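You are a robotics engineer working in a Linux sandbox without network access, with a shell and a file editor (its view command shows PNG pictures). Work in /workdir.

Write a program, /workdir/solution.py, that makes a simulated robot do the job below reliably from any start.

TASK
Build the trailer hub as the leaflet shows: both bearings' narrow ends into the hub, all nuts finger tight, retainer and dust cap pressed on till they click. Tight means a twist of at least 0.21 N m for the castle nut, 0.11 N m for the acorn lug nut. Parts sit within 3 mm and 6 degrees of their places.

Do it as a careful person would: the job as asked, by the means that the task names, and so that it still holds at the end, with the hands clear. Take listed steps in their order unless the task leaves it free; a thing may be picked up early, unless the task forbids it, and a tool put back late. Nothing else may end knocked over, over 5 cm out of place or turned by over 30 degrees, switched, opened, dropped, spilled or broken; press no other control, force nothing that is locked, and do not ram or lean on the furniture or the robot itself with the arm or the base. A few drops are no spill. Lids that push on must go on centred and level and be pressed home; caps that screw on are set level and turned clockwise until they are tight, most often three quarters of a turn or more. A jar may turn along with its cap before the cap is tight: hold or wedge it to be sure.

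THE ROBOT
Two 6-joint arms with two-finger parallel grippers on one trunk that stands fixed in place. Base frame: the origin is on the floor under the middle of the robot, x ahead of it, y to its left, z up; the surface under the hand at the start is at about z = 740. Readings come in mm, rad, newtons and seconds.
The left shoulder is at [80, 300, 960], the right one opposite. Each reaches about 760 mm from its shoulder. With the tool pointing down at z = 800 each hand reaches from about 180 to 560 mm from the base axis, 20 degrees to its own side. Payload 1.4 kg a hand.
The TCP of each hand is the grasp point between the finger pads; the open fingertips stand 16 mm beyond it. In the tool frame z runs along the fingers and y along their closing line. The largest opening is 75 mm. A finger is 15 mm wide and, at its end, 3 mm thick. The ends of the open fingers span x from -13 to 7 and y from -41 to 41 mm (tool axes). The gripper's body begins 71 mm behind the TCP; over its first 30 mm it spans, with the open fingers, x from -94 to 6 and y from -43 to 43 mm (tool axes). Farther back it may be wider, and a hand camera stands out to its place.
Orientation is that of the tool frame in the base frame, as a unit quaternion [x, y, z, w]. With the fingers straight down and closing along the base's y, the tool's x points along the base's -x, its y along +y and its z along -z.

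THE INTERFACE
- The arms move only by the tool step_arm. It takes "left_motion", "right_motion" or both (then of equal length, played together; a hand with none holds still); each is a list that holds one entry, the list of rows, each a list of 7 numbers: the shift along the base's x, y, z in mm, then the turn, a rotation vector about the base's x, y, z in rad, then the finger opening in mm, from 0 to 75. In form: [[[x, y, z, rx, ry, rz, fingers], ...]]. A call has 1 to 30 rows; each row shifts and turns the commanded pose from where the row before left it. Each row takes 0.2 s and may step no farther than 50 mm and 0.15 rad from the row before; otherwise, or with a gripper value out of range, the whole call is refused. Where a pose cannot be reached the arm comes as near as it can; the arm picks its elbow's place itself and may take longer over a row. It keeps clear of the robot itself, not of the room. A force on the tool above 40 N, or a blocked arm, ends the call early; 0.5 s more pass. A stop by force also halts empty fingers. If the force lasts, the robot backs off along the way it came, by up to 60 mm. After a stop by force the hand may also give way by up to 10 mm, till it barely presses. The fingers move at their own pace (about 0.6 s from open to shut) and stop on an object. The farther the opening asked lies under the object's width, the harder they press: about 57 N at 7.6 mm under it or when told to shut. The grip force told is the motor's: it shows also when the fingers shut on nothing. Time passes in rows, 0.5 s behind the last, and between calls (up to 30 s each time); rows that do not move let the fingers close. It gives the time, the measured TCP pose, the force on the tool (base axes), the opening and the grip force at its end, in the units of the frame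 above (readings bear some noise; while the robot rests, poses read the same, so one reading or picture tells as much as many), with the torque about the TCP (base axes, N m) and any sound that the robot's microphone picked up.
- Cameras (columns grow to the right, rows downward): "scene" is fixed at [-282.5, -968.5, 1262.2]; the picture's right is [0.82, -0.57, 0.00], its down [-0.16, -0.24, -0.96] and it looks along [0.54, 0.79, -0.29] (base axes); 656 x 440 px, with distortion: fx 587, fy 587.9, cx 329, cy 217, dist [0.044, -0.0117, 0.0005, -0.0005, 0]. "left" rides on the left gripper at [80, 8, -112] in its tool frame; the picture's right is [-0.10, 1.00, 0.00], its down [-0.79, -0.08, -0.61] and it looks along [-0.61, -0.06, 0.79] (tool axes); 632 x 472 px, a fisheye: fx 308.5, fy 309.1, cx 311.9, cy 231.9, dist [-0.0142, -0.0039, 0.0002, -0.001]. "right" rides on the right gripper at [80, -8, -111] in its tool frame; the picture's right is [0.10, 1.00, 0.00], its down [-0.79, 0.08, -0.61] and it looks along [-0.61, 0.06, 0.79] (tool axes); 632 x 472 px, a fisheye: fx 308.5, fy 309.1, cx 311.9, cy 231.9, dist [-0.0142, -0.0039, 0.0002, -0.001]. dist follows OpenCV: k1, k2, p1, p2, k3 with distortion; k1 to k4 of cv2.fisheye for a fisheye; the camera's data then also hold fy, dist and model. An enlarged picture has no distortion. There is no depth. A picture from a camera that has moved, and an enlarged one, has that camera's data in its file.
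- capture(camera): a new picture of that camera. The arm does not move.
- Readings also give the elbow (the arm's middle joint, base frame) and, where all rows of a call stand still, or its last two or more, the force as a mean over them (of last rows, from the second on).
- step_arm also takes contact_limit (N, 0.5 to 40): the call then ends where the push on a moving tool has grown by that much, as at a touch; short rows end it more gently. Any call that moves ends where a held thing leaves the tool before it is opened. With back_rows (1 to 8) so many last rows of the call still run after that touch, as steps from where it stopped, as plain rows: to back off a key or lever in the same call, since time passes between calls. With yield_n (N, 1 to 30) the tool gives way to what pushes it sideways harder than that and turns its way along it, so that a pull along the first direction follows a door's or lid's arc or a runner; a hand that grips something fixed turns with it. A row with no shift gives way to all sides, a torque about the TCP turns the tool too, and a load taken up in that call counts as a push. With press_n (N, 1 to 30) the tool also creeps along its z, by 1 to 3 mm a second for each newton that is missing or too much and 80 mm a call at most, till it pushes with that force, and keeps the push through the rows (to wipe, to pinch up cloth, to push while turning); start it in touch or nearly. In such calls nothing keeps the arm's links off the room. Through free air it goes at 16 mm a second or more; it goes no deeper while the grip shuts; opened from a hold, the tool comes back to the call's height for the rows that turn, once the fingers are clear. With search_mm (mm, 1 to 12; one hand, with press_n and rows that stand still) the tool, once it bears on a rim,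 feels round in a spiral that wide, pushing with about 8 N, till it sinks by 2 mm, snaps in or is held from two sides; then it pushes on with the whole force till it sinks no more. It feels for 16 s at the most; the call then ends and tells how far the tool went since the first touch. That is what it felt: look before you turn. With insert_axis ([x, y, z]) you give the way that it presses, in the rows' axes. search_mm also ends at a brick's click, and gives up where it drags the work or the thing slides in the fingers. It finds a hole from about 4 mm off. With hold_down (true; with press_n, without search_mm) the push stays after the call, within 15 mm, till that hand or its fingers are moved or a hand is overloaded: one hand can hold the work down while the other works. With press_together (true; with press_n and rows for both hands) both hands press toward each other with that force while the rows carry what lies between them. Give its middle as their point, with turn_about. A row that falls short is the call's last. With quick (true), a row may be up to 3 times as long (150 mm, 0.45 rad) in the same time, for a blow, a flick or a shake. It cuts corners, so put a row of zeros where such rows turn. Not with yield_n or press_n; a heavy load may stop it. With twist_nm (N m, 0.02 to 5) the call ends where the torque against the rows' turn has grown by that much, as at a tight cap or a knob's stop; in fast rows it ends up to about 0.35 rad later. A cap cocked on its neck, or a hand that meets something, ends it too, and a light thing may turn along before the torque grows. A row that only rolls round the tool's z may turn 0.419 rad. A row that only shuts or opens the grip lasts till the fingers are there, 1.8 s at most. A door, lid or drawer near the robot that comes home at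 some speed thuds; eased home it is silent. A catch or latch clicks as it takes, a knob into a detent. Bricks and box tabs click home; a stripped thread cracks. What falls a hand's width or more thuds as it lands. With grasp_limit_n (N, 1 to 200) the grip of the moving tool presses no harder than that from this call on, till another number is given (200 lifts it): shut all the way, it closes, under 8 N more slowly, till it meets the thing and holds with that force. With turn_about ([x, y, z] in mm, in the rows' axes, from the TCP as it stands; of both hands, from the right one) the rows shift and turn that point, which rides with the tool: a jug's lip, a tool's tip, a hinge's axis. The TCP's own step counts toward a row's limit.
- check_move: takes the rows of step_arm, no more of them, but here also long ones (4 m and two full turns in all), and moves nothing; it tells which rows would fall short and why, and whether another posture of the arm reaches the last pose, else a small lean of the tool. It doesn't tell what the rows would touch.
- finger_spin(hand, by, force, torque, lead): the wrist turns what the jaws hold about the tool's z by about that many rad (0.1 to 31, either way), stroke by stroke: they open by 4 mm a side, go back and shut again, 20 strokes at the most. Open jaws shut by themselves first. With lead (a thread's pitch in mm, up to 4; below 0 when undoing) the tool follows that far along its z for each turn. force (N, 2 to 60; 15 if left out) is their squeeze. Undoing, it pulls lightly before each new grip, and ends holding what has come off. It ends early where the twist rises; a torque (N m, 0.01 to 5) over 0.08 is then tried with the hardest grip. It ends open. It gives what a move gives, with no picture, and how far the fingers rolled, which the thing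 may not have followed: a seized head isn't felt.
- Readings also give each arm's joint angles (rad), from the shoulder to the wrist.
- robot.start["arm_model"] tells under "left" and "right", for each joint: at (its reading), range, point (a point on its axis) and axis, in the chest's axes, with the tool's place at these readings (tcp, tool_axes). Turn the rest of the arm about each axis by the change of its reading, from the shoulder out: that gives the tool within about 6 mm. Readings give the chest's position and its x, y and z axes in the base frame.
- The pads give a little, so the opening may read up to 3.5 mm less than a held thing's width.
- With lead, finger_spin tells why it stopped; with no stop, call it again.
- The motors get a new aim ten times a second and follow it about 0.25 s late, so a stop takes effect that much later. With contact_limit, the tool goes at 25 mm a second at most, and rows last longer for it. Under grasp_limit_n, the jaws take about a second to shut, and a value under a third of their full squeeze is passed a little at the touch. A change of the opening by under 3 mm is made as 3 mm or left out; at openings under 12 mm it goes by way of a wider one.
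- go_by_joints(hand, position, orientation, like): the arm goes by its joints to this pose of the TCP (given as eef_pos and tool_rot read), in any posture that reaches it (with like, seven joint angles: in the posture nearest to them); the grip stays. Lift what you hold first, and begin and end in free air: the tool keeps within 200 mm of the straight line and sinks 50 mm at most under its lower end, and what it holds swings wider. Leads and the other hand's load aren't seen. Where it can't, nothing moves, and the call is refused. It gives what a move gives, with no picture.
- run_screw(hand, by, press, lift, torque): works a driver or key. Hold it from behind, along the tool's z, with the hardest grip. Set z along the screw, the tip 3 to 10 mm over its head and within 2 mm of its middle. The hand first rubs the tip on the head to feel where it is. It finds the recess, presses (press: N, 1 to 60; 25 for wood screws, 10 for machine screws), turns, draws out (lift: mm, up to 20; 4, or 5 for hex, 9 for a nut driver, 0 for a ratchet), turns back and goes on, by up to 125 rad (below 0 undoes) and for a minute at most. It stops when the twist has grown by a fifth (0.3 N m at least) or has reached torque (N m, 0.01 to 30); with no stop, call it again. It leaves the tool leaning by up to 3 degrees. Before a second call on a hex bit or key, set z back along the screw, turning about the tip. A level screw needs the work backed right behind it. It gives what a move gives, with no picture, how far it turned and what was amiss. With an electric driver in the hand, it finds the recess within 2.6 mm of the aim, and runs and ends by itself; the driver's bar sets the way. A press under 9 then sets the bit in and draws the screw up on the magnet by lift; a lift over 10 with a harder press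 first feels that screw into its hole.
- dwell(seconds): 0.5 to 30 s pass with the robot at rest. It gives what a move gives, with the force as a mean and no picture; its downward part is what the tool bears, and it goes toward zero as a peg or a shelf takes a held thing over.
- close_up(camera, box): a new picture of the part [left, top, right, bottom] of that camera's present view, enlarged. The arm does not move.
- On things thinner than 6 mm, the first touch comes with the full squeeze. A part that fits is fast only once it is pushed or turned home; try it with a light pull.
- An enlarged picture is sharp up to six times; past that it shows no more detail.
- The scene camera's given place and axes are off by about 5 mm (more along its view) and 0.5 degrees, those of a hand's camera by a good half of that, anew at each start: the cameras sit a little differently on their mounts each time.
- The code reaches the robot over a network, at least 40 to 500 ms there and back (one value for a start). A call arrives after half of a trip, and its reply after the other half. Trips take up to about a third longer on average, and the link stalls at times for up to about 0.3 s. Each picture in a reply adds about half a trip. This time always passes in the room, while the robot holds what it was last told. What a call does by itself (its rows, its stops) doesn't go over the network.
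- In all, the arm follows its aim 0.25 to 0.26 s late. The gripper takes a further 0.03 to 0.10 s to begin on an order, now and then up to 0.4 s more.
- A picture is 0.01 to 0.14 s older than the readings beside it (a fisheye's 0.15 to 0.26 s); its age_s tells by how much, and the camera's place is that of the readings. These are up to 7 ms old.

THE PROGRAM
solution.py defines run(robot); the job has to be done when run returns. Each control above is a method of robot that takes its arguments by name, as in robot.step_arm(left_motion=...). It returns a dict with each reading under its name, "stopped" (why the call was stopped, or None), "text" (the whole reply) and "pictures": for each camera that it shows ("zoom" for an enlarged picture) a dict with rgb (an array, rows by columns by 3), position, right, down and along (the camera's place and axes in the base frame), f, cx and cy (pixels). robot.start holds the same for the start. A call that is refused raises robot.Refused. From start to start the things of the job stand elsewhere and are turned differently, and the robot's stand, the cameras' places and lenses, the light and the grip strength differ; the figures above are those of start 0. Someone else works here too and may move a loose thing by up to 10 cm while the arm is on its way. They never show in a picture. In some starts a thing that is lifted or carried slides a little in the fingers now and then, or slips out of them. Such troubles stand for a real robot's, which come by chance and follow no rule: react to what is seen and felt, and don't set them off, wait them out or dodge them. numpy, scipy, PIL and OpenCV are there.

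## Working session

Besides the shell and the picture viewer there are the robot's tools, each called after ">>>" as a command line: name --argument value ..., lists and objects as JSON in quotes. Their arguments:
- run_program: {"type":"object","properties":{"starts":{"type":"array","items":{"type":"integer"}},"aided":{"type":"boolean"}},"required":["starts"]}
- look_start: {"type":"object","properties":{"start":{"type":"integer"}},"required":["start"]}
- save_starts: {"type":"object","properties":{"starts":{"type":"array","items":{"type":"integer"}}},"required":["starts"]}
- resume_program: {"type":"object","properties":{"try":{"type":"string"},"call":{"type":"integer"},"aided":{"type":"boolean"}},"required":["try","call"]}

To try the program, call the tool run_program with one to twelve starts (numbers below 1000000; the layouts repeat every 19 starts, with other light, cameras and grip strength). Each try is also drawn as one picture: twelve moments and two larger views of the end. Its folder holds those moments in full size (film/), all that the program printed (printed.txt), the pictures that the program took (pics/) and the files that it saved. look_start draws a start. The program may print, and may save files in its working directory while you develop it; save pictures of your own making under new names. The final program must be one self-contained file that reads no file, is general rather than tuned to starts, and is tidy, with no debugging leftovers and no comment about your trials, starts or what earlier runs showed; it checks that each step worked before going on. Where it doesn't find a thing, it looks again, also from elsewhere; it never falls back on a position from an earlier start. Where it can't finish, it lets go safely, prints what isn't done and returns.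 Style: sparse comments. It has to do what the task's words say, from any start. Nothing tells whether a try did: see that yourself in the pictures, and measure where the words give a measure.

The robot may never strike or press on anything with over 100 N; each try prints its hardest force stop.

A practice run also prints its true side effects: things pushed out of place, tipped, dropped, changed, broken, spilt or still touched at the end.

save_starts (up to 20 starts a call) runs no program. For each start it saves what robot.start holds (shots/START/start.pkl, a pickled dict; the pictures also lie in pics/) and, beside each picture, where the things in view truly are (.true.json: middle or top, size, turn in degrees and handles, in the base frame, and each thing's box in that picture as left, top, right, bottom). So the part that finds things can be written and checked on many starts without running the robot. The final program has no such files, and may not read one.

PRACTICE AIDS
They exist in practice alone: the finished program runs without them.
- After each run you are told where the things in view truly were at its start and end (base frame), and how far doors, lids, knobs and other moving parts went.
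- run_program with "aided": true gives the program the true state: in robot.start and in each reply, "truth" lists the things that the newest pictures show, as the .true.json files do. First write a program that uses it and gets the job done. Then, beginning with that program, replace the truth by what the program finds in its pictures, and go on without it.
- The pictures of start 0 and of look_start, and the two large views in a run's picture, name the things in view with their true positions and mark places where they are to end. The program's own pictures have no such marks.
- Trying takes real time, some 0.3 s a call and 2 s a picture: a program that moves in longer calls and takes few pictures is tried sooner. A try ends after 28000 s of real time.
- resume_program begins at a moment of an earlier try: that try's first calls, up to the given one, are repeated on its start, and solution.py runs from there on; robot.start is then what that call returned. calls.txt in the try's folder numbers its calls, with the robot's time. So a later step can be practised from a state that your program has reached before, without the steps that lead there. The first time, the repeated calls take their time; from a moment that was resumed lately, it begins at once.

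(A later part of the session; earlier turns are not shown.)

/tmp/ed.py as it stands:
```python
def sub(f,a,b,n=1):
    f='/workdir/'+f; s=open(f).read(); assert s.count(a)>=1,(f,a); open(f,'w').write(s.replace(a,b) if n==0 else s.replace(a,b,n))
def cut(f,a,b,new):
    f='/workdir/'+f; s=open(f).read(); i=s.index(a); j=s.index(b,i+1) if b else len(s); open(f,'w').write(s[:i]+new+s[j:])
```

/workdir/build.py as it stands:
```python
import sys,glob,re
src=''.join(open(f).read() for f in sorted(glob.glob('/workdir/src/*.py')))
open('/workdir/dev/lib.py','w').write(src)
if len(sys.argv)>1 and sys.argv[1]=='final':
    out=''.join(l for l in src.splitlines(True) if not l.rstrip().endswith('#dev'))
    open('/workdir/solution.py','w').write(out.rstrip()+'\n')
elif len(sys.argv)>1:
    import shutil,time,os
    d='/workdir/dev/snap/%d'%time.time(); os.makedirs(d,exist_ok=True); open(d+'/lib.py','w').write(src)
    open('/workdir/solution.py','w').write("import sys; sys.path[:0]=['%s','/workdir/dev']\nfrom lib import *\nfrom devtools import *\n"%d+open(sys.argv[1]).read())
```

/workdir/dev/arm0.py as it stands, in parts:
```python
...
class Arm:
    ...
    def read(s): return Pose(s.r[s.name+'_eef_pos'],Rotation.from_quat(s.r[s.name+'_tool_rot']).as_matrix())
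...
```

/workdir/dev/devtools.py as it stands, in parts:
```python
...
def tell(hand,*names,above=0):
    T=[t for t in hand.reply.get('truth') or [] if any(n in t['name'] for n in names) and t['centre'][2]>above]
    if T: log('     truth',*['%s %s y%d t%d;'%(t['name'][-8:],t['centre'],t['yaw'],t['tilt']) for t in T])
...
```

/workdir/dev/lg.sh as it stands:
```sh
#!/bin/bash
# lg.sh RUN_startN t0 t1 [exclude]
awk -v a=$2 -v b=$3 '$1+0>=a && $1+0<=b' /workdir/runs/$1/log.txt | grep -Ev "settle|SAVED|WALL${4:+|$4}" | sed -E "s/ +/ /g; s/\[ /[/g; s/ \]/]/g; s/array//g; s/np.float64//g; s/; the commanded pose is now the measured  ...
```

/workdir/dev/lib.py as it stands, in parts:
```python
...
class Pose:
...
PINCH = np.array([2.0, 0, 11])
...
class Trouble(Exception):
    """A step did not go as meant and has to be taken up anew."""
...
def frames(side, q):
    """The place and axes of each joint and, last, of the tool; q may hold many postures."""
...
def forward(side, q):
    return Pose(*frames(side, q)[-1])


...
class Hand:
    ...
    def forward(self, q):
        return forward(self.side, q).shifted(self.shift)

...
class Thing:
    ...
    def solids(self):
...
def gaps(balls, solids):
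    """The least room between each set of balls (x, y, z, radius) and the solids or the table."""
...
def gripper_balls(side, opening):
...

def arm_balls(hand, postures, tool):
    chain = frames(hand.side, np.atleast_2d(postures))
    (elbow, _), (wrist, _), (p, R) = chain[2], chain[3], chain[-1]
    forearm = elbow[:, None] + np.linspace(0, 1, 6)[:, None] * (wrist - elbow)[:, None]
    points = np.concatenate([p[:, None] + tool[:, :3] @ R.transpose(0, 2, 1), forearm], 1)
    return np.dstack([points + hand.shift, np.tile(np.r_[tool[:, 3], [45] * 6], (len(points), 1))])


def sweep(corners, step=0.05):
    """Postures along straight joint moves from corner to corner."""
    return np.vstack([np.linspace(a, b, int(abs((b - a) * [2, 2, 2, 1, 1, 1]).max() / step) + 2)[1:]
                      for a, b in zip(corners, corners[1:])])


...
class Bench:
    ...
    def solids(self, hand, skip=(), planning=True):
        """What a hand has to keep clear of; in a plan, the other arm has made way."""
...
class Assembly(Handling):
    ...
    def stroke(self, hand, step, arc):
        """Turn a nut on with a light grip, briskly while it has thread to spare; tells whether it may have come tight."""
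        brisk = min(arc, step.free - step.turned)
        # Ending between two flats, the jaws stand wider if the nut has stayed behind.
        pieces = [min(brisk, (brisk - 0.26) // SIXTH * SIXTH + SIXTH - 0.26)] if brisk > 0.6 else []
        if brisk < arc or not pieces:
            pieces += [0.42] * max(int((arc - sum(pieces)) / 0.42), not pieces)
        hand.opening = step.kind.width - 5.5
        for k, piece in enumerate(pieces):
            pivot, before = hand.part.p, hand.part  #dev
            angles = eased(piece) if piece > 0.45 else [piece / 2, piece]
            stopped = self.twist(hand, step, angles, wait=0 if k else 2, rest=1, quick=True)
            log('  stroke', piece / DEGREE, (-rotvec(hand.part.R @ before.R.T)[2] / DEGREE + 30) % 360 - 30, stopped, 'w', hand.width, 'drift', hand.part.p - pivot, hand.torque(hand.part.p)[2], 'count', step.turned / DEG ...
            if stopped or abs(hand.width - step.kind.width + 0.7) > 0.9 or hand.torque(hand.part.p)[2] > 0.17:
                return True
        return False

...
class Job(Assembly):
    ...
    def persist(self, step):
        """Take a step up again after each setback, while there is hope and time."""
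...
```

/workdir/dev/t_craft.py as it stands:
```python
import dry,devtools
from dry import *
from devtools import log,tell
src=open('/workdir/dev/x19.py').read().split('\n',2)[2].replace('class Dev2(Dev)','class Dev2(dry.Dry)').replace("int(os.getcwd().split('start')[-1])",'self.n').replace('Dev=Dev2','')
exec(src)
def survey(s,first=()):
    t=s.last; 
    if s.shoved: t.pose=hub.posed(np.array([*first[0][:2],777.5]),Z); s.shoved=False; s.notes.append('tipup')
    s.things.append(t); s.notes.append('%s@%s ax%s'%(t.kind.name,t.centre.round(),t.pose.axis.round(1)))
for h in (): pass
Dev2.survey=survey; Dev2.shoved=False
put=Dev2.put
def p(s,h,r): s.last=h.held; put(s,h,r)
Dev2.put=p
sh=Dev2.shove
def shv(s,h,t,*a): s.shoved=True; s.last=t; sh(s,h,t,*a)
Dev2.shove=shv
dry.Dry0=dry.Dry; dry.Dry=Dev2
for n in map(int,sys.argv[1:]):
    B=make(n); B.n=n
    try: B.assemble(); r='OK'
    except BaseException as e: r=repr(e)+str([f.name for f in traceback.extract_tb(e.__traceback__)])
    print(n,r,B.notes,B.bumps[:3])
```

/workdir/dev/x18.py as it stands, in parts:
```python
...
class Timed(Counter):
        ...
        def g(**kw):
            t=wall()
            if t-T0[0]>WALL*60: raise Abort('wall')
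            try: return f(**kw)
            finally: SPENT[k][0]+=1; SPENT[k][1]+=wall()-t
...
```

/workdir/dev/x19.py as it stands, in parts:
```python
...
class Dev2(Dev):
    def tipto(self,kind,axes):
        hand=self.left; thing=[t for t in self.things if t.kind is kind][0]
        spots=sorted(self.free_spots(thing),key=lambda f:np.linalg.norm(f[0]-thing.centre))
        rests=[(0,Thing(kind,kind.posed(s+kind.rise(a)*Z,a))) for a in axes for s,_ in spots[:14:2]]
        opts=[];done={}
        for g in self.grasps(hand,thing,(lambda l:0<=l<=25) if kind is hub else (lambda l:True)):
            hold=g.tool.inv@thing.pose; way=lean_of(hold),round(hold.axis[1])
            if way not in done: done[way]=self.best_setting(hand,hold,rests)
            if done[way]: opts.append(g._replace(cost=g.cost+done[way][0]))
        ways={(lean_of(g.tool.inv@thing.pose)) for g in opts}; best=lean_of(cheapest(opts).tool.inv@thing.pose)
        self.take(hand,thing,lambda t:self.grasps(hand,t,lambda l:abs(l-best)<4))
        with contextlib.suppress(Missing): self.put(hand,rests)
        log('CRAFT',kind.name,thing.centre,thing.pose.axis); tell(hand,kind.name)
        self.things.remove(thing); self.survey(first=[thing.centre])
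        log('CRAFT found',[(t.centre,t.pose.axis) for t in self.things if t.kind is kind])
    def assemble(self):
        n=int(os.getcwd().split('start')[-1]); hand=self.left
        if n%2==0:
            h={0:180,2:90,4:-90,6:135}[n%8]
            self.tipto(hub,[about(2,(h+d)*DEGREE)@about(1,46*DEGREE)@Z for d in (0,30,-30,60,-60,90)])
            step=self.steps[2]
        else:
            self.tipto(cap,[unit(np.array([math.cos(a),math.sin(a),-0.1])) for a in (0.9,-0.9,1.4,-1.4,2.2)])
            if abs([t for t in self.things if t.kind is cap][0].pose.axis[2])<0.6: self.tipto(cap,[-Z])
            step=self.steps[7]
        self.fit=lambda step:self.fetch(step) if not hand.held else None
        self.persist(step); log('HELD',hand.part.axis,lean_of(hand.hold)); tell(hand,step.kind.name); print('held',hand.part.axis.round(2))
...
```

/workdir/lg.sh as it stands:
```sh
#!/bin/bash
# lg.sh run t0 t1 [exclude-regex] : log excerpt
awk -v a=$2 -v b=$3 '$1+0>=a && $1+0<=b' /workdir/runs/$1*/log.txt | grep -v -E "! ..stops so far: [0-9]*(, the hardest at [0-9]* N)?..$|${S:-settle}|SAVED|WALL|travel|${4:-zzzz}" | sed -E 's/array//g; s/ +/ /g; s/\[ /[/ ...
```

View /tmp/m.png

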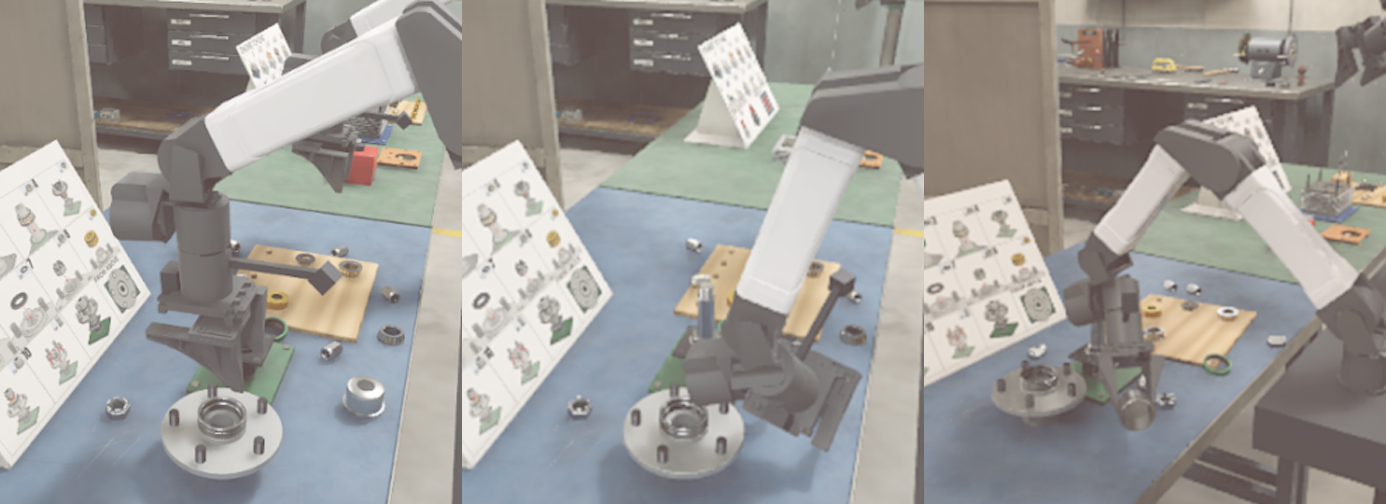

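```bash
cd /workdir; cat > /tmp/e5.py <<'E'
exec(open('/tmp/ed.py').read())
f='src/5_room.py'
cut(f,'def arm_balls','def sweep','''def arm_balls(hand, postures, tool):
    """The tool's balls, and those of the forearm and of the motor that stands out at the wrist."""
    _, _, (elbow, _), (wrist, _), (swivel, axes), _, (p, R) = frames(hand.side, np.atleast_2d(postures))
    forearm = elbow[:, None] + np.linspace(0, 1, 6)[:, None] * (wrist - elbow)[:, None]
    motor = swivel + 75 * axes[..., 2]
    points = np.concatenate([p[:, None] + tool[:, :3] @ R.transpose(0, 2, 1), forearm, motor[:, None]], 1)
    return np.dstack([points + hand.shift, np.tile(np.r_[tool[:, 3], [45] * 7], (len(points), 1))])


''')
E
python3 /tmp/e5.py; python3 build.py; cd dev; cat > t_mot.py <<'E'
import sys,types; sys.path.insert(0,'/workdir/dev')
from lib import *
h=types.SimpleNamespace(side=1,shift=np.zeros(3))
for q,t in (([-0.01,0.72,2.24,0.55,0.91,0.92],Thing(hub,Pose([422,322,740.]))),([-0.09,0.86,1.7,1.02,2.08,-0.84],Thing(hub,Pose([508,450,740.])))):
    b=arm_balls(h,np.array(q),gripper_balls(1,60)); print(b[0,-1].round(),gaps(b[:,:-1],t.solids()),gaps(b,t.solids()), forward(1,np.array(q))@PINCH)
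E
python3 t_mot.py; (python3 dry.py 0 0 1 2 3 4 5 6 7 8 9 > /tmp/d1.txt 2>&1 & python3 dry.py 0 10 11 12 13 14 15 16 17 18 > /tmp/d2.txt 2>&1; wait); cat /tmp/d1.txt /tmp/d2.txt | cut -c1-290
```

```text
[401. 303. 832.  45.] [19.69] [-27.7] [263.74 164.32 759.71]
[500. 340. 862.  45.] [14.23] [14.23] [335.34 441.66 781.47]
0 13 OK t887 p128 cpu50 GRE-15 INN+35 re:cas re:ret HUB+25 OUT+35 re:was WAS+15 CAS+15 w15/190 RET+15 DUS+15 LUG-45 w15/120 re:lug LUG+15 w15/190 re:lug LUG+15 w15/170 re:lug LUG-35 w15/190 re:lug LUG+15 w15/180 BUMPS [(-6, 'lug nut', ['restage', 'put', 'let_go'])]
1 13 OK t918 p128 cpu54 re:gre GRE-15 INN+25 re:lug HUB+25 re:out OUT+15 re:was WAS+15 CAS+15 w15/190 RET+15 DUS+15 LUG+15 w15/120 LUG-45 w15/190 re:lug LUG+25 w10/90 re:lug LUG-45 w15/190 re:lug LUG+25 w10/90 
2 13 OK t813 p119 cpu49 GRE-15 INN+15 re:lug HUB+15 OUT+15 WAS+15 CAS+35 w15/190 re:ret RET+15 DUS+15 LUG+15 w15/190 LUG-45 w15/190 re:lug LUG-35 w15/180 re:lug LUG+15 w15/190 re:lug LUG+45 w15/190 
3 13 OK t745 p111 cpu37 GRE-15 INN+15 HUB+15 OUT+25 WAS+35 CAS+15 w15/190 RET+15 DUS+15 LUG-45 w15/190 LUG-45 w15/190 re:lug LUG+15 w15/180 re:lug LUG-35 w15/190 re:lug LUG+15 w15/190 BUMPS [(-4, 'grease seal', ['bring_on', 'bring_on', 'sink'])]
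4 13 OK t794 p124 cpu43 GRE-15 re:inn INN+15 re:cas re:lug HUB+25 OUT+15 WAS+25 CAS+15 w15/190 RET+25 DUS+15 LUG-45 w15/190 LUG-45 w15/190 re:lug LUG+45 w15/160 re:lug LUG-35 w15/190 re:lug LUG-35 w15/170 
5 13 OK t706 p111 cpu41 GRE-15 INN+15 re:lug re:lug HUB+15 OUT+15 WAS+25 CAS+15 w15/190 RET+25 DUS+15 LUG+15 w15/190 LUG-35 w15/190 LUG-45 w15/180 LUG-45 w15/190 re:lug LUG-35 w15/180 BUMPS [(-4, 'grease seal', ['bring_on', 'bring_on', 'sink'])]
6 13 OK t852 p131 cpu62 re:gre GRE-15 INN+15 re:ret re:lug re:lug HUB+15 OUT+15 WAS+25 CAS+15 w15/190 RET+15 DUS+15 LUG-35 w15/190 re:lug LUG-45 w15/190 re:lug LUG-35 w15/180 re:lug LUG-45 w15/190 re:lug LUG-35 w15/190 
7 13 OK t839 p124 cpu59 GRE-15 INN+15 re:ret re:lug re:lug HUB+25 OUT+25 WAS+35 CAS+15 w15/190 RET+15 DUS+15 LUG+15 w15/120 LUG-45 w15/190 re:lug LUG-35 w10/120 re:lug LUG+15 w15/190 re:lug LUG+25 w10/130 
8 13 OK t658 p103 cpu21 GRE-15 INN+15 HUB+15 OUT+15 WAS+15 CAS+25 w15/190 RET+15 DUS+15 LUG-45 w15/180 LUG-45 w15/190 LUG-45 w15/190 LUG-45 w15/190 re:lug LUG-35 w15/120 
9 13 OK t940 p129 cpu65 GRE-25 INN+25 NUDGE HUB+25 OUT+35 re:was WAS+25 re:cas CAS+25 w15/130 re:ret RET+25 DUS+25 LUG-45 w15/140 LUG-45 w15/150 re:lug LUG+35 w9/70 re:lug LUG-45 w15/180 re:lug re:lug LUG+35 w9/70 BUMPS [(-10, 'castle nut', ['run_down', 'screw', 'screw'])]
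10 13 OK t774 p115 cpu44 GRE-15 INN+25 HUB+15 OUT+15 WAS+25 CAS+15 w15/190 RET+15 DUS+15 LUG-45 w15/190 re:lug LUG-35 w15/190 re:lug LUG+15 w15/180 re:lug LUG-35 w15/190 re:lug LUG-35 w15/190 
11 13 OK t837 p123 cpu56 re:gre GRE-15 re:inn INN+15 re:lug HUB+15 OUT+25 re:was WAS+15 CAS+35 w15/190 RET+25 DUS+15 LUG+15 w15/190 LUG-45 w15/190 LUG-45 w15/180 re:lug LUG+45 w15/190 re:lug LUG-35 w15/190 
12 13 OK t851 p128 cpu65 GRE-15 INN+15 re:lug re:lug HUB+25 OUT+35 re:was WAS+15 CAS+15 w15/190 RET+15 DUS+15 LUG-45 w15/190 re:lug LUG+45 w15/190 re:lug LUG-45 w15/120 re:lug LUG+15 w15/190 re:lug LUG-35 w15/130 
13 13 OK t834 p124 cpu50 GRE-15 INN+15 re:lug HUB+15 OUT+35 re:was WAS+15 CAS+15 w15/190 re:ret RET+15 DUS+15 LUG-45 w15/120 LUG-45 w15/190 re:lug LUG-45 w15/180 re:lug LUG-35 w15/190 re:lug LUG-35 w15/180 
14 13 OK t823 p123 cpu47 re:gre GRE-15 INN+15 re:lug re:lug HUB+15 OUT+25 WAS+35 re:cas CAS+15 w15/190 RET+15 DUS+15 LUG+15 w15/190 LUG-35 w15/190 LUG-45 w15/180 re:lug LUG+15 w15/190 re:lug LUG-35 w15/190 
15 13 OK t857 p124 cpu50 GRE-15 INN+15 re:cas HUB+25 OUT+35 re:was WAS+15 CAS+15 w15/190 RET+25 DUS+15 LUG-45 w15/120 re:lug LUG-45 w15/190 re:lug LUG-35 w15/140 re:lug LUG+15 w15/190 re:lug LUG-35 w15/150 BUMPS [(-5, 'grease seal', ['bring_on', 'bring_on', 'sink'])]
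16 13 OK t930 p132 cpu57 GRE-15 INN+15 re:lug HUB+25 OUT+35 re:was WAS+15 re:cas CAS+15 w15/190 re:ret RET+15 DUS+15 LUG+15 w15/120 re:lug LUG-35 w15/190 re:lug LUG-35 w15/130 re:lug LUG-35 w15/190 re:lug LUG+25 w10/110 
17 13 OK t805 p123 cpu49 GRE-15 INN+15 re:cas re:lug re:lug HUB+25 OUT+35 re:was WAS+15 CAS+15 w15/190 RET+15 DUS+25 LUG-45 w15/190 LUG-45 w15/190 LUG-45 w15/170 re:lug LUG-35 w15/190 re:lug LUG+15 w15/170 BUMPS [(-4, 'grease seal', ['bring_on', 'bring_on', 'sink'])]
18 13 OK t736 p111 cpu32 GRE-15 INN+15 re:cas HUB+15 OUT+15 WAS+15 CAS+15 w15/190 RET+15 DUS+15 LUG-45 w15/180 LUG-45 w15/180 LUG-45 w15/190 re:lug LUG+15 w15/190 re:lug LUG-35 w15/130 
```

```bash
cd /workdir; python3 - <<'E'
s=open('/workdir/dev/x19.py').read()
s=s.replace('; tell(hand,','; devtools.tell(hand,')
s=s.replace('''        if n%2==0:
            h=''','''        tipto=self.tipto
        def again(kind,axes):
            def fit(step):
                if hand.held: raise Trouble('held badly')
                tipto(kind,axes)
            self.fit=fit; self.persist(self.steps[2 if kind is hub else 7])
        self.tipto=again
        if n%2==0:
            h=''')
s=s.replace("abs(l-best)<4","abs(l-best)<11")
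open('/workdir/dev/x19.py','w').write(s)
E
cd dev; (python3 t_craft.py 0 2 8 6 10 12 2>&1 | cut -c1-220 &  python3 t_craft.py 1 3 5 7 2>&1 | cut -c1-220; wait); cd ..; python3 build.py dev/x19.py; python3 - <<'E'
import os; os.chdir('/tmp'); g={}; exec(open('/workdir/solution.py').read(),g); print(g['Dev'],g['devtools'].tell.__code__.co_varnames[:2],g['WALL'])
E
```

```text
held [ 0. -0.  1.]
0 OK ['hub@[380. 390. 787.] ax[-0.7  0.   0.7]', 'tipup', 'hub@[416. 390. 778.] ax[0. 0. 1.]'] [(-36, None, ['let_go', 'withdraw', 'line'])]
held [ 0. -0.  1.]
2 OK ['hub@[380. 478. 787.] ax[-0.4  0.6  0.7]', 'tipup', 'hub@[398. 447. 778.] ax[0. 0. 1.]'] [(-36, None, ['let_go', 'withdraw', 'line'])]
0 s, hub: no free grasp
0 s, hub: no free grasp
0 s, hub: no free grasp
8 SystemError()['<module>', 'assemble', 'again', 'persist', 'recover'] ['!!no free grasp', '!!no free grasp', '!!no free grasp'] []
held [ 0. -0.  1.]
6 OK ['hub@[534. 478. 787.] ax[-0.5  0.5  0.7]', 'tipup', 'hub@[559. 452. 778.] ax[0. 0. 1.]'] [(-37, None, ['let_go', 'withdraw', 'line'])]
held [ 0. -0.  1.]
10 OK ['hub@[490. 478. 787.] ax[-0.4  0.6  0.7]', 'tipup', 'hub@[508. 447. 778.] ax[0. 0. 1.]'] [(-37, None, ['let_go', 'withdraw', 'line'])]
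held [ 0. -0.  1.]
12 OK ['hub@[556. 456. 787.] ax[ 0.  -0.7  0.7]', 'tipup', 'hub@[556. 492. 778.] ax[0. 0. 1.]'] [(-38, None, ['let_go', 'withdraw', 'line'])]
held [ 0.26 -0.96 -0.1 ]
1 OK ['dust cap@[336. 412. 766.] ax[ 0.6 -0.8 -0.1]', 'dust cap@[358. 412. 758.] ax[-0.  0. -1.]', 're:dus'] [(-5, None, ['p', 'put', 'let_go'])]
held [-0.85 -0.52 -0.1 ]
3 OK ['dust cap@[358. -28. 776.] ax[0.6 0.8 0.1]', 'dust cap@[358. -94. 773.] ax[-0.1  0.2 -1. ]', 're:dus'] []
held [ 0.23 -0.97 -0.1 ]
5 OK ['dust cap@[314. 390. 766.] ax[ 0.2  1.  -0.1]', 'dust cap@[314. 390. 758.] ax[ 0. -0. -1.]', 're:dus'] [(-5, None, ['p', 'put', 'let_go'])]
held [-0.78  0.61 -0.1 ]
7 OK ['dust cap@[358. 500. 766.] ax[ 0.2 -1.  -0.1]', 'dust cap@[380. 500. 763.] ax[-0.2 -0.1 -1. ]', 're:dus'] [(-5, None, ['p', 'put', 'let_go'])]
<class 'Dev2'> ('hand', 'above') 18
```

>>> run_program --starts '[0,2,10,12,1,3,5,7]' --aided true

```text
start 0: the program ran to its end; ended at 324 s after 149 calls; force stops 0; side effects: none; picture: runs/062_start0/film.png
truly, at the start (base frame, mm): hub grease seal middle [276.0, -129.0, 745.0], turned -108.0 degrees; tapered hub bearing middle [454.0, -177.0, 757.0], turned -34.0 degrees; alloy wheel hub middle [389.0, 363.0, 777.0], turned 4.0 degrees; tapered hub bearing middle [350.0, -230.0, 757.0], turned -90.0 degrees; spindle washer middle [435.0, -240.0, 759.0], turned -90.0 degrees; castle nut middle [515.0, 171.0, 754.0], turned -21.0 degrees; nut retainer middle [519.0, 88.0, 754.0], turned 88.0 degrees; hub dust cap middle [280.0, 187.0, 758.0], turned -99.0 degrees; acorn lug nut middle [585.0, -192.0, 750.0], turned -145.0 degrees; acorn lug nut middle [582.0, -135.0, 750.0], turned 133.0 degrees; acorn lug nut middle [406.0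, -10.0, 752.0], turned 123.0 degrees; acorn lug nut middle [369.0, -117.0, 760.0], turned 5.0 degrees; acorn lug nut middle [488.0, -303.0, 750.0], turned 100.0 degrees; hub parts board middle [425.0, -155.0, 749.0], turned -90.0 degrees; leaflet middle [753.0, 110.0, 873.0], turned -104.0 degrees
truly, at the end (base frame, mm): hub grease seal middle [276.0, -129.0, 745.0], turned -108.0 degrees; tapered hub bearing middle [454.0, -177.0, 757.0], turned -34.0 degrees; alloy wheel hub middle [409.0, 384.0, 777.0], turned 16.0 degrees; tapered hub bearing middle [350.0, -230.0, 757.0], turned -90.0 degrees; spindle washer middle [435.0, -240.0, 759.0], turned -90.0 degrees; castle nut middle [515.0, 171.0, 754.0], turned -21.0 degrees; nut retainer middle [519.0, 88.0, 754.0], turned 88.0 degrees; hub dust cap middle [280.0, 187.0, 758.0], turned -99.0 degrees; acorn lug nut middle [585.0, -192.0, 750.0], turned -145.0 degrees; acorn lug nut middle [582.0, -135.0, 750.0], turned 133.0 degrees; acorn lug nut middle [406.0, -10.0, 752.0], turned 123.0 degrees; acorn lug nut middle [369.0, -117.0, 760.0], turned 5.0 degrees; acorn lug nut middle [488.0, -303.0, 750.0], turned 100.0 degrees
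held [ 0.04 -0.    1.  ]
DONE troubles 0 cpu 49 min 9

start 2: the program ran to its end; ended at 335 s after 155 calls; force stops 0; side effects: none; picture: runs/062_start2/film.png
truly, at the start (base frame, mm): hub grease seal middle [244.0, 370.0, 745.0], turned -85.0 degrees; tapered hub bearing middle [337.0, -32.0, 757.0], turned -138.0 degrees; alloy wheel hub middle [392.0, 498.0, 777.0], turned 173.0 degrees; tapered hub bearing middle [266.0, -113.0, 757.0], turned -94.0 degrees; spindle washer middle [350.0, -130.0, 759.0], turned -94.0 degrees; castle nut middle [294.0, 305.0, 748.0], turned 57.0 degrees; nut retainer middle [568.0, -88.0, 747.0], turned 147.0 degrees; hub dust cap middle [252.0, 497.0, 758.0], turned 118.0 degrees; acorn lug nut middle [307.0, 225.0, 750.0], turned 170.0 degrees; acorn lug nut middle [437.0, -206.0, 750.0], turned 149.0 degrees; acorn lug nut middle [486.0, -3.0, 750.0], turned -9.0 degrees; acorn lug nut middle [235.0, 125.0, 750.0], turned -42.0 degrees; acorn lug nut middle [533.0, 172.0, 750.0], turned 120.0 degrees; hub parts board middle [347.0, -44.0, 749.0], turned -94.0 degrees; leaflet middle [707.0, 279.0, 873.0], turned -93.0 degrees
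truly, at the end (base frame, mm): hub grease seal middle [244.0, 370.0, 745.0], turned -85.0 degrees; tapered hub bearing middle [337.0, -32.0, 757.0], turned -138.0 degrees; alloy wheel hub middle [395.0, 495.0, 777.0], turned -165.0 degrees; tapered hub bearing middle [266.0, -113.0, 757.0], turned -94.0 degrees; spindle washer middle [350.0, -130.0, 759.0], turned -94.0 degrees; castle nut middle [294.0, 305.0, 748.0], turned 57.0 degrees; nut retainer middle [568.0, -88.0, 747.0], turned 147.0 degrees; hub dust cap middle [252.0, 497.0, 758.0], turned 118.0 degrees; acorn lug nut middle [307.0, 225.0, 750.0], turned 170.0 degrees; acorn lug nut middle [437.0, -206.0, 750.0], turned 149.0 degrees; acorn lug nut middle [486.0, -3.0, 750.0], turned -9.0 degrees; acorn lug nut middle [235.0, 125.0, 750.0], turned -42.0 degrees; acorn lug nut middle [533.0, 172.0, 750.0], turned 120.0 degrees
held [0.03 0.   1.  ]
DONE troubles 0 cpu 69 min 9

start 10: the program ran to its end; ended at 315 s after 136 calls; force stops 0; side effects: none; picture: runs/062_start10/film.png
truly, at the start (base frame, mm): hub grease seal middle [312.0, 413.0, 745.0], turned 89.0 degrees; tapered hub bearing middle [356.0, 343.0, 747.0], turned 110.0 degrees; alloy wheel hub middle [498.0, 435.0, 777.0], turned 6.0 degrees; tapered hub bearing middle [350.0, -80.0, 757.0], turned -90.0 degrees; spindle washer middle [435.0, -90.0, 759.0], turned -90.0 degrees; castle nut middle [299.0, 211.0, 748.0], turned 3.0 degrees; nut retainer middle [296.0, 81.0, 754.0], turned -103.0 degrees; hub dust cap middle [315.0, 576.0, 758.0], turned -67.0 degrees; acorn lug nut middle [275.0, 9.0, 750.0], turned -120.0 degrees; acorn lug nut middle [346.0, 178.0, 750.0], turned -141.0 degrees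; acorn lug nut middle [539.0, -130.0, 759.0], turned -94.0 degrees; acorn lug nut middle [249.0, -60.0, 750.0], turned 107.0 degrees; acorn lug nut middle [574.0, 66.0, 750.0], turned 29.0 degrees; hub parts board middle [425.0, -5.0, 749.0], turned -90.0 degrees; leaflet middle [736.0, 155.0, 873.0], turned -97.0 degrees
truly, at the end (base frame, mm): hub grease seal middle [312.0, 413.0, 745.0], turned 89.0 degrees; tapered hub bearing middle [356.0, 343.0, 747.0], turned 110.0 degrees; alloy wheel hub middle [423.0, 473.0, 777.0], turned 45.0 degrees; tapered hub bearing middle [350.0, -80.0, 757.0], turned -90.0 degrees; spindle washer middle [435.0, -90.0, 759.0], turned -90.0 degrees; castle nut middle [299.0, 211.0, 748.0], turned 3.0 degrees; nut retainer middle [296.0, 81.0, 754.0], turned -103.0 degrees; hub dust cap middle [315.0, 576.0, 758.0], turned -67.0 degrees; acorn lug nut middle [275.0, 9.0, 750.0], turned -120.0 degrees; acorn lug nut middle [346.0, 178.0, 750.0], turned -141.0 degrees; acorn lug nut middle [539.0, -130.0, 759.0], turned -94.0 degrees; acorn lug nut middle [249.0, -60.0, 750.0], turned 107.0 degrees; acorn lug nut middle [574.0, 66.0, 750.0], turned 29.0 degrees
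held [0.03 0.01 1.  ]
DONE troubles 0 cpu 29 min 8

start 12: the program ran to its end; ended at 297 s after 137 calls; force stops 0; side effects: none; picture: runs/062_start12/film.png
truly, at the start (base frame, mm): hub grease seal middle [327.0, -33.0, 745.0], turned 176.0 degrees; tapered hub bearing middle [437.0, 161.0, 756.0], turned 7.0 degrees; alloy wheel hub middle [521.0, 452.0, 777.0], turned -180.0 degrees; tapered hub bearing middle [441.0, -176.0, 757.0], turned -82.0 degrees; spindle washer middle [527.0, -175.0, 759.0], turned -82.0 degrees; castle nut middle [510.0, 340.0, 748.0], turned -118.0 degrees; nut retainer middle [345.0, 163.0, 747.0], turned -42.0 degrees; hub dust cap middle [340.0, 251.0, 758.0], turned 121.0 degrees; acorn lug nut middle [595.0, -62.0, 760.0], turned -146.0 degrees; acorn lug nut middle [444.0, -112.0, 760.0], turned 173.0 degrees; acorn lug nut middle [552.0, 56.0, 756.0], turned 8.0 degrees; acorn lug nut middle [503.0, 138.0, 760.0], turned -119.0 degrees; acorn lug nut middle [558.0, 202.0, 759.0], turned -65.0 degrees; hub parts board middle [506.0, -92.0, 749.0], turned -82.0 degrees; leaflet middle [782.0, 93.0, 873.0], turned -96.0 degrees
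truly, at the end (base frame, mm): hub grease seal middle [327.0, -33.0, 745.0], turned 176.0 degrees; tapered hub bearing middle [437.0, 161.0, 756.0], turned 7.0 degrees; alloy wheel hub middle [434.0, 492.0, 777.0], turned -164.0 degrees; tapered hub bearing middle [441.0, -176.0, 757.0], turned -82.0 degrees; spindle washer middle [527.0, -175.0, 759.0], turned -82.0 degrees; castle nut middle [510.0, 340.0, 748.0], turned -118.0 degrees; nut retainer middle [345.0, 163.0, 747.0], turned -42.0 degrees; hub dust cap middle [340.0, 251.0, 758.0], turned 121.0 degrees; acorn lug nut middle [444.0, -112.0, 760.0], turned 173.0 degrees; acorn lug nut middle [558.0, 202.0, 759.0], turned -65.0 degrees
held [0.02 0.01 1.  ]
DONE troubles 0 cpu 35 min 8

start 1: the program ran to its end; ended at 406 s after 173 calls; force stops 0; side effects: none; picture: runs/062_start1/film.png
truly, at the start (base frame, mm): hub grease seal middle [620.0, -264.0, 751.0], turned -6.0 degrees; tapered hub bearing middle [619.0, 162.0, 747.0], turned -76.0 degrees; alloy wheel hub middle [520.0, 395.0, 777.0], turned 10.0 degrees; tapered hub bearing middle [428.0, -222.0, 757.0], turned -80.0 degrees; spindle washer middle [514.0, -218.0, 759.0], turned -80.0 degrees; castle nut middle [396.0, 245.0, 748.0], turned -160.0 degrees; nut retainer middle [336.0, 168.0, 747.0], turned -77.0 degrees; hub dust cap middle [359.0, 431.0, 758.0], turned -142.0 degrees; acorn lug nut middle [609.0, 16.0, 750.0], turned -82.0 degrees; acorn lug nut middle [299.0, -101.0, 750.0], turned -171.0 degrees; acorn lug nut middle [428.0, 178.0, 750.0], turned 2.0 degrees; acorn lug nut middle [335.0, 65.0, 750.0], turned 42.0 degrees; acorn lug nut middle [649.0, -147.0, 750.0], turned 145.0 degrees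; hub parts board middle [490.0, -136.0, 749.0], turned -80.0 degrees; leaflet middle [787.0, 252.0, 873.0], turned -89.0 degrees
truly, at the end (base frame, mm): hub grease seal middle [620.0, -264.0, 751.0], turned -6.0 degrees; tapered hub bearing middle [619.0, 162.0, 747.0], turned -76.0 degrees; alloy wheel hub middle [521.0, 397.0, 777.0], turned 8.0 degrees; tapered hub bearing middle [428.0, -222.0, 757.0], turned -80.0 degrees; spindle washer middle [514.0, -218.0, 759.0], turned -80.0 degrees; castle nut middle [396.0, 245.0, 748.0], turned -160.0 degrees; nut retainer middle [336.0, 168.0, 747.0], turned -77.0 degrees; hub dust cap middle [383.0, 455.0, 758.0], turned 168.0 degrees; acorn lug nut middle [609.0, 16.0, 750.0], turned -82.0 degrees; acorn lug nut middle [299.0, -101.0, 750.0], turned -171.0 degrees; acorn lug nut middle [428.0, 178.0, 750.0], turned 2.0 degrees; acorn lug nut middle [335.0, 65.0, 750.0], turned 42.0 degrees; acorn lug nut middle [649.0, -147.0, 750.0], turned 145.0 degrees
306 s, dust cap: cannot find the dust cap
held [-0.44 -0.89 -0.13]
DONE troubles 1 cpu 46 min 10

start 3: the program ran to its end; ended at 692 s after 284 calls; force stops 0; side effects: none; picture: runs/062_start3/film.png
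truly, at the start (base frame, mm): hub grease seal middle [435.0, 46.0, 750.0], turned 56.0 degrees; tapered hub bearing middle [257.0, -10.0, 747.0], turned 52.0 degrees; alloy wheel hub middle [422.0, 322.0, 777.0], turned -149.0 degrees; tapered hub bearing middle [350.0, -180.0, 757.0], turned -90.0 degrees; spindle washer middle [435.0, -190.0, 759.0], turned -90.0 degrees; castle nut middle [581.0, 291.0, 748.0], turned 150.0 degrees; nut retainer middle [448.0, -31.0, 757.0], turned 55.0 degrees; hub dust cap middle [274.0, 166.0, 758.0], turned -120.0 degrees; acorn lug nut middle [381.0, -257.0, 750.0], turned -35.0 degrees; acorn lug nut middle [334.0, 67.0, 750.0], turned -28.0 degrees; acorn lug nut middle [273.0, -129.0, 750.0], turned 35.0 degrees; acorn lug nut middle [528.0, -64.0, 760.0], turned 125.0 degrees; acorn lug nut middle [589.0, -211.0, 750.0], turned 61.0 degrees; hub parts board middle [425.0, -105.0, 749.0], turned -90.0 degrees; leaflet middle [756.0, 216.0, 873.0], turned -89.0 degrees
truly, at the end (base frame, mm): hub grease seal middle [435.0, 46.0, 750.0], turned 56.0 degrees; tapered hub bearing middle [257.0, -10.0, 747.0], turned 52.0 degrees; alloy wheel hub middle [422.0, 322.0, 777.0], turned -149.0 degrees; tapered hub bearing middle [350.0, -180.0, 757.0], turned -90.0 degrees; spindle washer middle [435.0, -190.0, 759.0], turned -90.0 degrees; castle nut middle [581.0, 291.0, 748.0], turned 150.0 degrees; nut retainer middle [448.0, -31.0, 757.0], turned 55.0 degrees; hub dust cap middle [276.0, 169.0, 766.0], turned 39.0 degrees; acorn lug nut middle [381.0, -257.0, 750.0], turned -35.0 degrees; acorn lug nut middle [334.0, 67.0, 750.0], turned -28.0 degrees; acorn lug nut middle [273.0, -129.0, 750.0], turned 35.0 degrees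; acorn lug nut middle [528.0, -64.0, 760.0], turned 125.0 degrees; acorn lug nut middle [589.0, -211.0, 750.0], turned 61.0 degrees; hub parts board middle [425.0, -105.0, 749.0], turned -90.0 degrees
328 s, dust cap: cannot find the dust cap
390 s, dust cap: cannot find the dust cap
451 s, dust cap: cannot find the dust cap
517 s, dust cap: cannot find the dust cap
579 s, dust cap: cannot find the dust cap
640 s, dust cap: cannot find the dust cap
END Abort('wall') 0 troubles 6 min 18

start 5: the program ran to its end; ended at 322 s after 134 calls; force stops 0; side effects: none; picture: runs/062_start5/film.png
truly, at the start (base frame, mm): hub grease seal middle [341.0, 168.0, 751.0], turned 106.0 degrees; tapered hub bearing middle [492.0, 128.0, 757.0], turned -120.0 degrees; alloy wheel hub middle [508.0, 450.0, 777.0], turned -47.0 degrees; tapered hub bearing middle [411.0, -26.0, 757.0], turned -83.0 degrees; spindle washer middle [497.0, -26.0, 759.0], turned -83.0 degrees; castle nut middle [357.0, 320.0, 748.0], turned 40.0 degrees; nut retainer middle [550.0, 38.0, 757.0], turned -175.0 degrees; hub dust cap middle [319.0, 423.0, 758.0], turned -110.0 degrees; acorn lug nut middle [415.0, 290.0, 750.0], turned -164.0 degrees; acorn lug nut middle [596.0, -118.0, 750.0], turned 65.0 degrees; acorn lug nut middle [640.0, 297.0, 750.0], turned 176.0 degrees; acorn lug nut middle [542.0, -127.0, 750.0], turned 72.0 degrees; acorn lug nut middle [289.0, 24.0, 750.0], turned 118.0 degrees; hub parts board middle [477.0, 57.0, 749.0], turned -83.0 degrees; leaflet middle [812.0, 326.0, 873.0], turned -95.0 degrees; copper head gasket middle [380.0, -695.0, 755.0], turned -90.0 degrees
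truly, at the end (base frame, mm): hub grease seal middle [341.0, 168.0, 751.0], turned 106.0 degrees; tapered hub bearing middle [492.0, 128.0, 757.0], turned -120.0 degrees; alloy wheel hub middle [508.0, 450.0, 777.0], turned -47.0 degrees; tapered hub bearing middle [411.0, -26.0, 757.0], turned -83.0 degrees; spindle washer middle [497.0, -26.0, 759.0], turned -83.0 degrees; castle nut middle [357.0, 320.0, 748.0], turned 40.0 degrees; hub dust cap middle [314.0, 453.0, 766.0], turned -177.0 degrees; acorn lug nut middle [415.0, 290.0, 750.0], turned -164.0 degrees; acorn lug nut middle [596.0, -118.0, 750.0], turned 65.0 degrees; acorn lug nut middle [640.0, 297.0, 750.0], turned 176.0 degrees; acorn lug nut middle [542.0, -127.0, 750.0], turned 72.0 degrees; acorn lug nut middle [289.0, 24.0, 750.0], turned 118.0 degrees
317 s, dust cap: no free grasp
317 s, dust cap: no free grasp
317 s, dust cap: no free grasp
317 s, dust cap: no free grasp
317 s, dust cap: no free grasp
317 s, dust cap: no free grasp
317 s, dust cap: no free grasp
317 s, dust cap: no free grasp
317 s, dust cap: no free grasp
317 s, dust cap: no free grasp
317 s, dust cap: no free grasp
END Abort('trouble12') 0 troubles 12 min 9

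start 7: the program ran to its end; ended at 442 s after 202 calls; force stops 0; side effects: none; picture: runs/062_start7/film.png
truly, at the start (base frame, mm): hub grease seal middle [328.0, -123.0, 745.0], turned 7.0 degrees; tapered hub bearing middle [449.0, 101.0, 747.0], turned -31.0 degrees; alloy wheel hub middle [543.0, 440.0, 777.0], turned 35.0 degrees; tapered hub bearing middle [400.0, -130.0, 757.0], turned -90.0 degrees; spindle washer middle [485.0, -140.0, 759.0], turned -90.0 degrees; castle nut middle [317.0, 200.0, 748.0], turned -179.0 degrees; nut retainer middle [427.0, 219.0, 753.0], turned -138.0 degrees; hub dust cap middle [365.0, 492.0, 758.0], turned 164.0 degrees; acorn lug nut middle [601.0, 236.0, 750.0], turned -97.0 degrees; acorn lug nut middle [445.0, -44.0, 760.0], turned 170.0 degrees; acorn lug nut middle [515.0, 86.0, 750.0], turned 90.0 degrees; acorn lug nut middle [388.0, 154.0, 750.0], turned -117.0 degrees; acorn lug nut middle [481.0, -246.0, 750.0], turned 158.0 degrees; hub parts board middle [475.0, -55.0, 749.0], turned -90.0 degrees; leaflet middle [791.0, 115.0, 873.0], turned -100.0 degrees
truly, at the end (base frame, mm): hub grease seal middle [328.0, -123.0, 745.0], turned 7.0 degrees; tapered hub bearing middle [449.0, 101.0, 747.0], turned -31.0 degrees; alloy wheel hub middle [543.0, 440.0, 777.0], turned 35.0 degrees; tapered hub bearing middle [400.0, -130.0, 757.0], turned -90.0 degrees; spindle washer middle [485.0, -140.0, 759.0], turned -90.0 degrees; castle nut middle [317.0, 200.0, 748.0], turned -179.0 degrees; nut retainer middle [427.0, 219.0, 753.0], turned -138.0 degrees; hub dust cap middle [405.0, 413.0, 758.0], turned 95.0 degrees; acorn lug nut middle [601.0, 236.0, 750.0], turned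 -97.0 degrees; acorn lug nut middle [445.0, -44.0, 760.0], turned 170.0 degrees; acorn lug nut middle [515.0, 86.0, 750.0], turned 90.0 degrees; acorn lug nut middle [388.0, 154.0, 750.0], turned -117.0 degrees; acorn lug nut middle [481.0, -246.0, 750.0], turned 158.0 degrees
held [-0.44  0.89 -0.13]
DONE troubles 0 cpu 63 min 11
```

```bash
cd /workdir; for n in 0 2 10 12; do grep -h "tip up\|hub?\|CRAFT\| ! " runs/062_start$n/log.txt | tail -5 | sed -E "s/ +/ /g; s/array//g; s/np.float64//g" | cut -c1-150; echo; done; W=170 dev/lg.sh 062_start3 225 460 "close in|fix|seen|calibr|travel" | head -30
```

```text
 259.2 CRAFT hub [367.51 385.41 788.29] [-0.68 0.01 0.73]
 265.1 hub? [367.51 385.41 740. ] (([405.76, 364.51, 761.26]), 45.659096822800365) 0.88
 271.1 CRAFT found [(([403.4 , 337.79, 787.09]), ([-0.07, -0.71, 0.7 ]))]
 271.1 tip up [403.4 337.79 787.09] [-0.07 -0.71 0.7 ] left [ 0. 0. -1.] 12
 285.3 hub? [406.79 373.63 740. ] (([409.04, 377.63, 740.97]), 0.8108773553320489) 0.82

 163.6 hub? [400. 510. 748.] (([389.65, 502.34, 740.9 ]), 0.9995958280871704) 0.86
 287.3 CRAFT hub [393.71 461.55 778.07] [ 0.02 -0.01 1. ]
 292.1 hub? [393.71 461.55 740. ] (([393.93, 463.54, 740.62]), 0.9510041624801099) 0.87
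 296.4 CRAFT found [(([394.6 , 463.19, 777.5 ]), ([-0., 0., 1.]))]

 172.4 hub? [514. 450. 748.] (([495.79, 436.59, 741.43]), 0.7723567029505695) 0.84
 260.6 CRAFT hub [510.7 480.72 792.37] [-0.35 0.61 0.71]
 264.9 hub? [510.7 480.72 740. ] (([527.12, 452.28, 742.6 ]), 0.7954470723075456) 0.88
 268.4 CRAFT found [(([528.66, 452.05, 777.5 ]), ([-0., 0., 1.]))]

 156.2 hub? [542. 466. 748.] (([521.41, 452.4 , 739.91]), 0.700388553892682) 0.85
 249.1 CRAFT hub [505.52 502.21 778.55] [0.04 0.01 1. ]
 253.0 hub? [505.52 502.21 740. ] (([509.76, 509.48, 741.03]), 0.7051259349761481) 0.87
 256.7 CRAFT found [(([510.62, 509.4 , 777.5 ]), ([-0., 0., 1.]))]

 225.3 see dust cap (([0.01, 1.07, -1.47]), 1.0) 0.86
 247.2 gripping, miss [-1.69 -0.85 3.26]
 251.4 lifted dust cap w 47.60 29.10
 251.4 feel dust cap [2.96 -3.15 0.58] [0.27 -0.19 0.27] 0.89 w 47.60
 268.4 see dust cap (([11.08, -2.83, 0.58]), 97.4) 0.78
 268.4 put dust cap [275.29 165.88 766.91] [0.12 0.98 -0.13]
 268.4 CRAFT dust cap [275.29 165.88 766.91] [0.12 0.98 -0.13]
 268.4 truth dust cap [276.0, 169.0, 766.0] y39 t97;
 313.4 found dust cap [275.42 165.31 768.21] tilt 31.04 48.51
 313.4 CRAFT found [(([275.42, 165.31, 768.21]), ([-0.07, -0.51, 0.86]))]
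 327.6 see dust cap (([-2.84, -9.53, -6.23]), 32.1) 0.17
 327.6 TROUBLE dust cap 0 Missing('cannot find the dust cap') ['<lambda>', 'fetch', 'take', 'take_bearings', 'glimpse', 'see']
 375.2 found dust cap [276.06 165.41 768.09] tilt 30.47 46.47
 390.5 see dust cap (([-9.63, 2.57, 36.63]), 177.7) 0.19
 390.5 TROUBLE dust cap 1 Missing('cannot find the dust cap') ['<lambda>', 'fetch', 'take', 'take_bearings', 'glimpse', 'see']
 437.2 found dust cap [275.38 165.27 768.09] tilt 30.46 47.37
 450.8 see dust cap (([-5.84, 2.65, 22.9]), 178.1) 0.14
 450.8 TROUBLE dust cap 2 Missing('cannot find the dust cap') ['<lambda>', 'fetch', 'take', 'take_bearings', 'glimpse', 'see']
```

```bash
cd /workdir; W=170 dev/lg.sh 062_start1 236 410 "close in|fix|seen|calibr|travel" | head -34; cat dev/v.py | head -20
```

```text
 236.0 see dust cap (([-0.34, -0.65, 3.94]), 0.7) 0.72
 238.2 see dust cap (([0.28, 0.51, -0.2]), 0.7) 0.64
 244.5 gripping, miss [0.1 -0.13 0.8]
 248.5 lifted dust cap w 48.10 30.80
 248.5 feel dust cap [-0.88 1.08 -1.92] [-0.66 0.47 0.67] 0.48 w 48.10
 263.5 see dust cap (([-1.68, -13.33, 30.42]), 177.3) 0.12
 263.5 CRAFT dust cap [336.88 412.6 777.26] [0.62 -0.78 -0.09]
 263.5 truth dust cap [362.0, 381.0, 758.0] y-47 t180;
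 268.2 found dust cap [364.51 381.95 758.] tilt 180.00 182.46
 268.2 CRAFT found [(([364.51, 381.95, 758.]), ([-0., 0., -1.]))]
 268.2 restage dust cap [364.51 381.95 758.] [(7.6, 'left')] rests [4.92 4.99 5.27 5.49 5.59 5.8]
 280.6 see dust cap (([-0.86, -1.46, 3.11]), 179.0) 0.53
 283.5 see dust cap (([0.13, 0.47, -2.45]), 178.4) 0.66
 287.4 gripping, miss [0.14 -0.38 0.05]
 291.3 lifted dust cap w 53.60 31.30
 291.3 feel dust cap [-1.04 0.04 -1.51] [-1.04 -1. 1.47] 0.49 w 53.60
 305.5 see dust cap (([-11.24, 27.19, -11.68]), 1.4) 0.06
 305.5 TROUBLE dust cap 0 Missing('cannot find the dust cap') ['<lambda>', 'fetch', 'shift', 'restage', 'put', 'see']
 316.5 found dust cap [325.53 437.09 758.] tilt 180.00 198.08
 316.5 restage dust cap [325.53 437.09 758.] [(8.9, 'left')] rests [5.1 5.31 5.68 5.72 5.96 6.24]
 329.6 see dust cap (([1.3 , -3.19, 3.63]), 179.0) 0.56
 332.1 see dust cap (([-0.68, 1.8 , -2.57]), 177.5) 0.52
 335.9 gripping, miss [1.09 1. 0.99]
 340.0 lifted dust cap w 53.30 26.10
 340.0 feel dust cap [-2.88 -0.34 -2.97] [-0.38 -1.68 0.53] 0.43 w 53.30
 357.7 see dust cap (([6.86, -4.45, -1.72]), 93.2) 0.48
 357.7 put dust cap [386.57 451.66 765.76] [-0.44 -0.9 -0.06]
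 366.2 see dust cap (([3.87, 1.51, 4.87]), 97.2) 0.77
 368.4 see dust cap (([-0.84, -0.05, 0.02]), 97.6) 0.83
 374.5 gripping, miss [0.17 -1.02 0.45]
 378.6 lifted dust cap w 48.10 30.20
 378.6 feel dust cap [-3.16 0.79 -0.41] [0.45 -0.25 0.46] 0.88 w 48.10
 378.6 HELD [-0.44 -0.89 -0.13] -45
 378.6 truth dust cap [389.0, 452.0, 804.0] y158 t97;
import sys,glob,pickle,cv2,numpy as np
sys.path.insert(0,'/workdir/dev'); import lib,devtools
run=sys.argv[1]; ims=[]
for a in sys.argv[2:]:
    s,t=a.split(':'); lo,hi=(map(float,t.split('-')) if '-' in t else (float(t)-.06,float(t)+.06))
    for f in sorted(glob.glob('/workdir/runs/%s_start%s/raw/*.pkl'%(run,s))):
        d=pickle.load(open(f,'rb'))
        if lo<=d['t']<=hi:
            im=d['data']['rgb'][:,:,::-1].copy(); k=420/max(im.shape[:2]); im=cv2.resize(im,None,fx=k,fy=k,interpolation=cv2.INTER_AREA)
            cv2.putText(im,'%s %.1f %s'%(s,d['t'],f[-7:-4]),(3,14),0,.5,(0,255,255),1); ims.append(im)
        if d['t']>hi+400: break
devtools.sheet(ims[:9],min(3,len(ims)))
```

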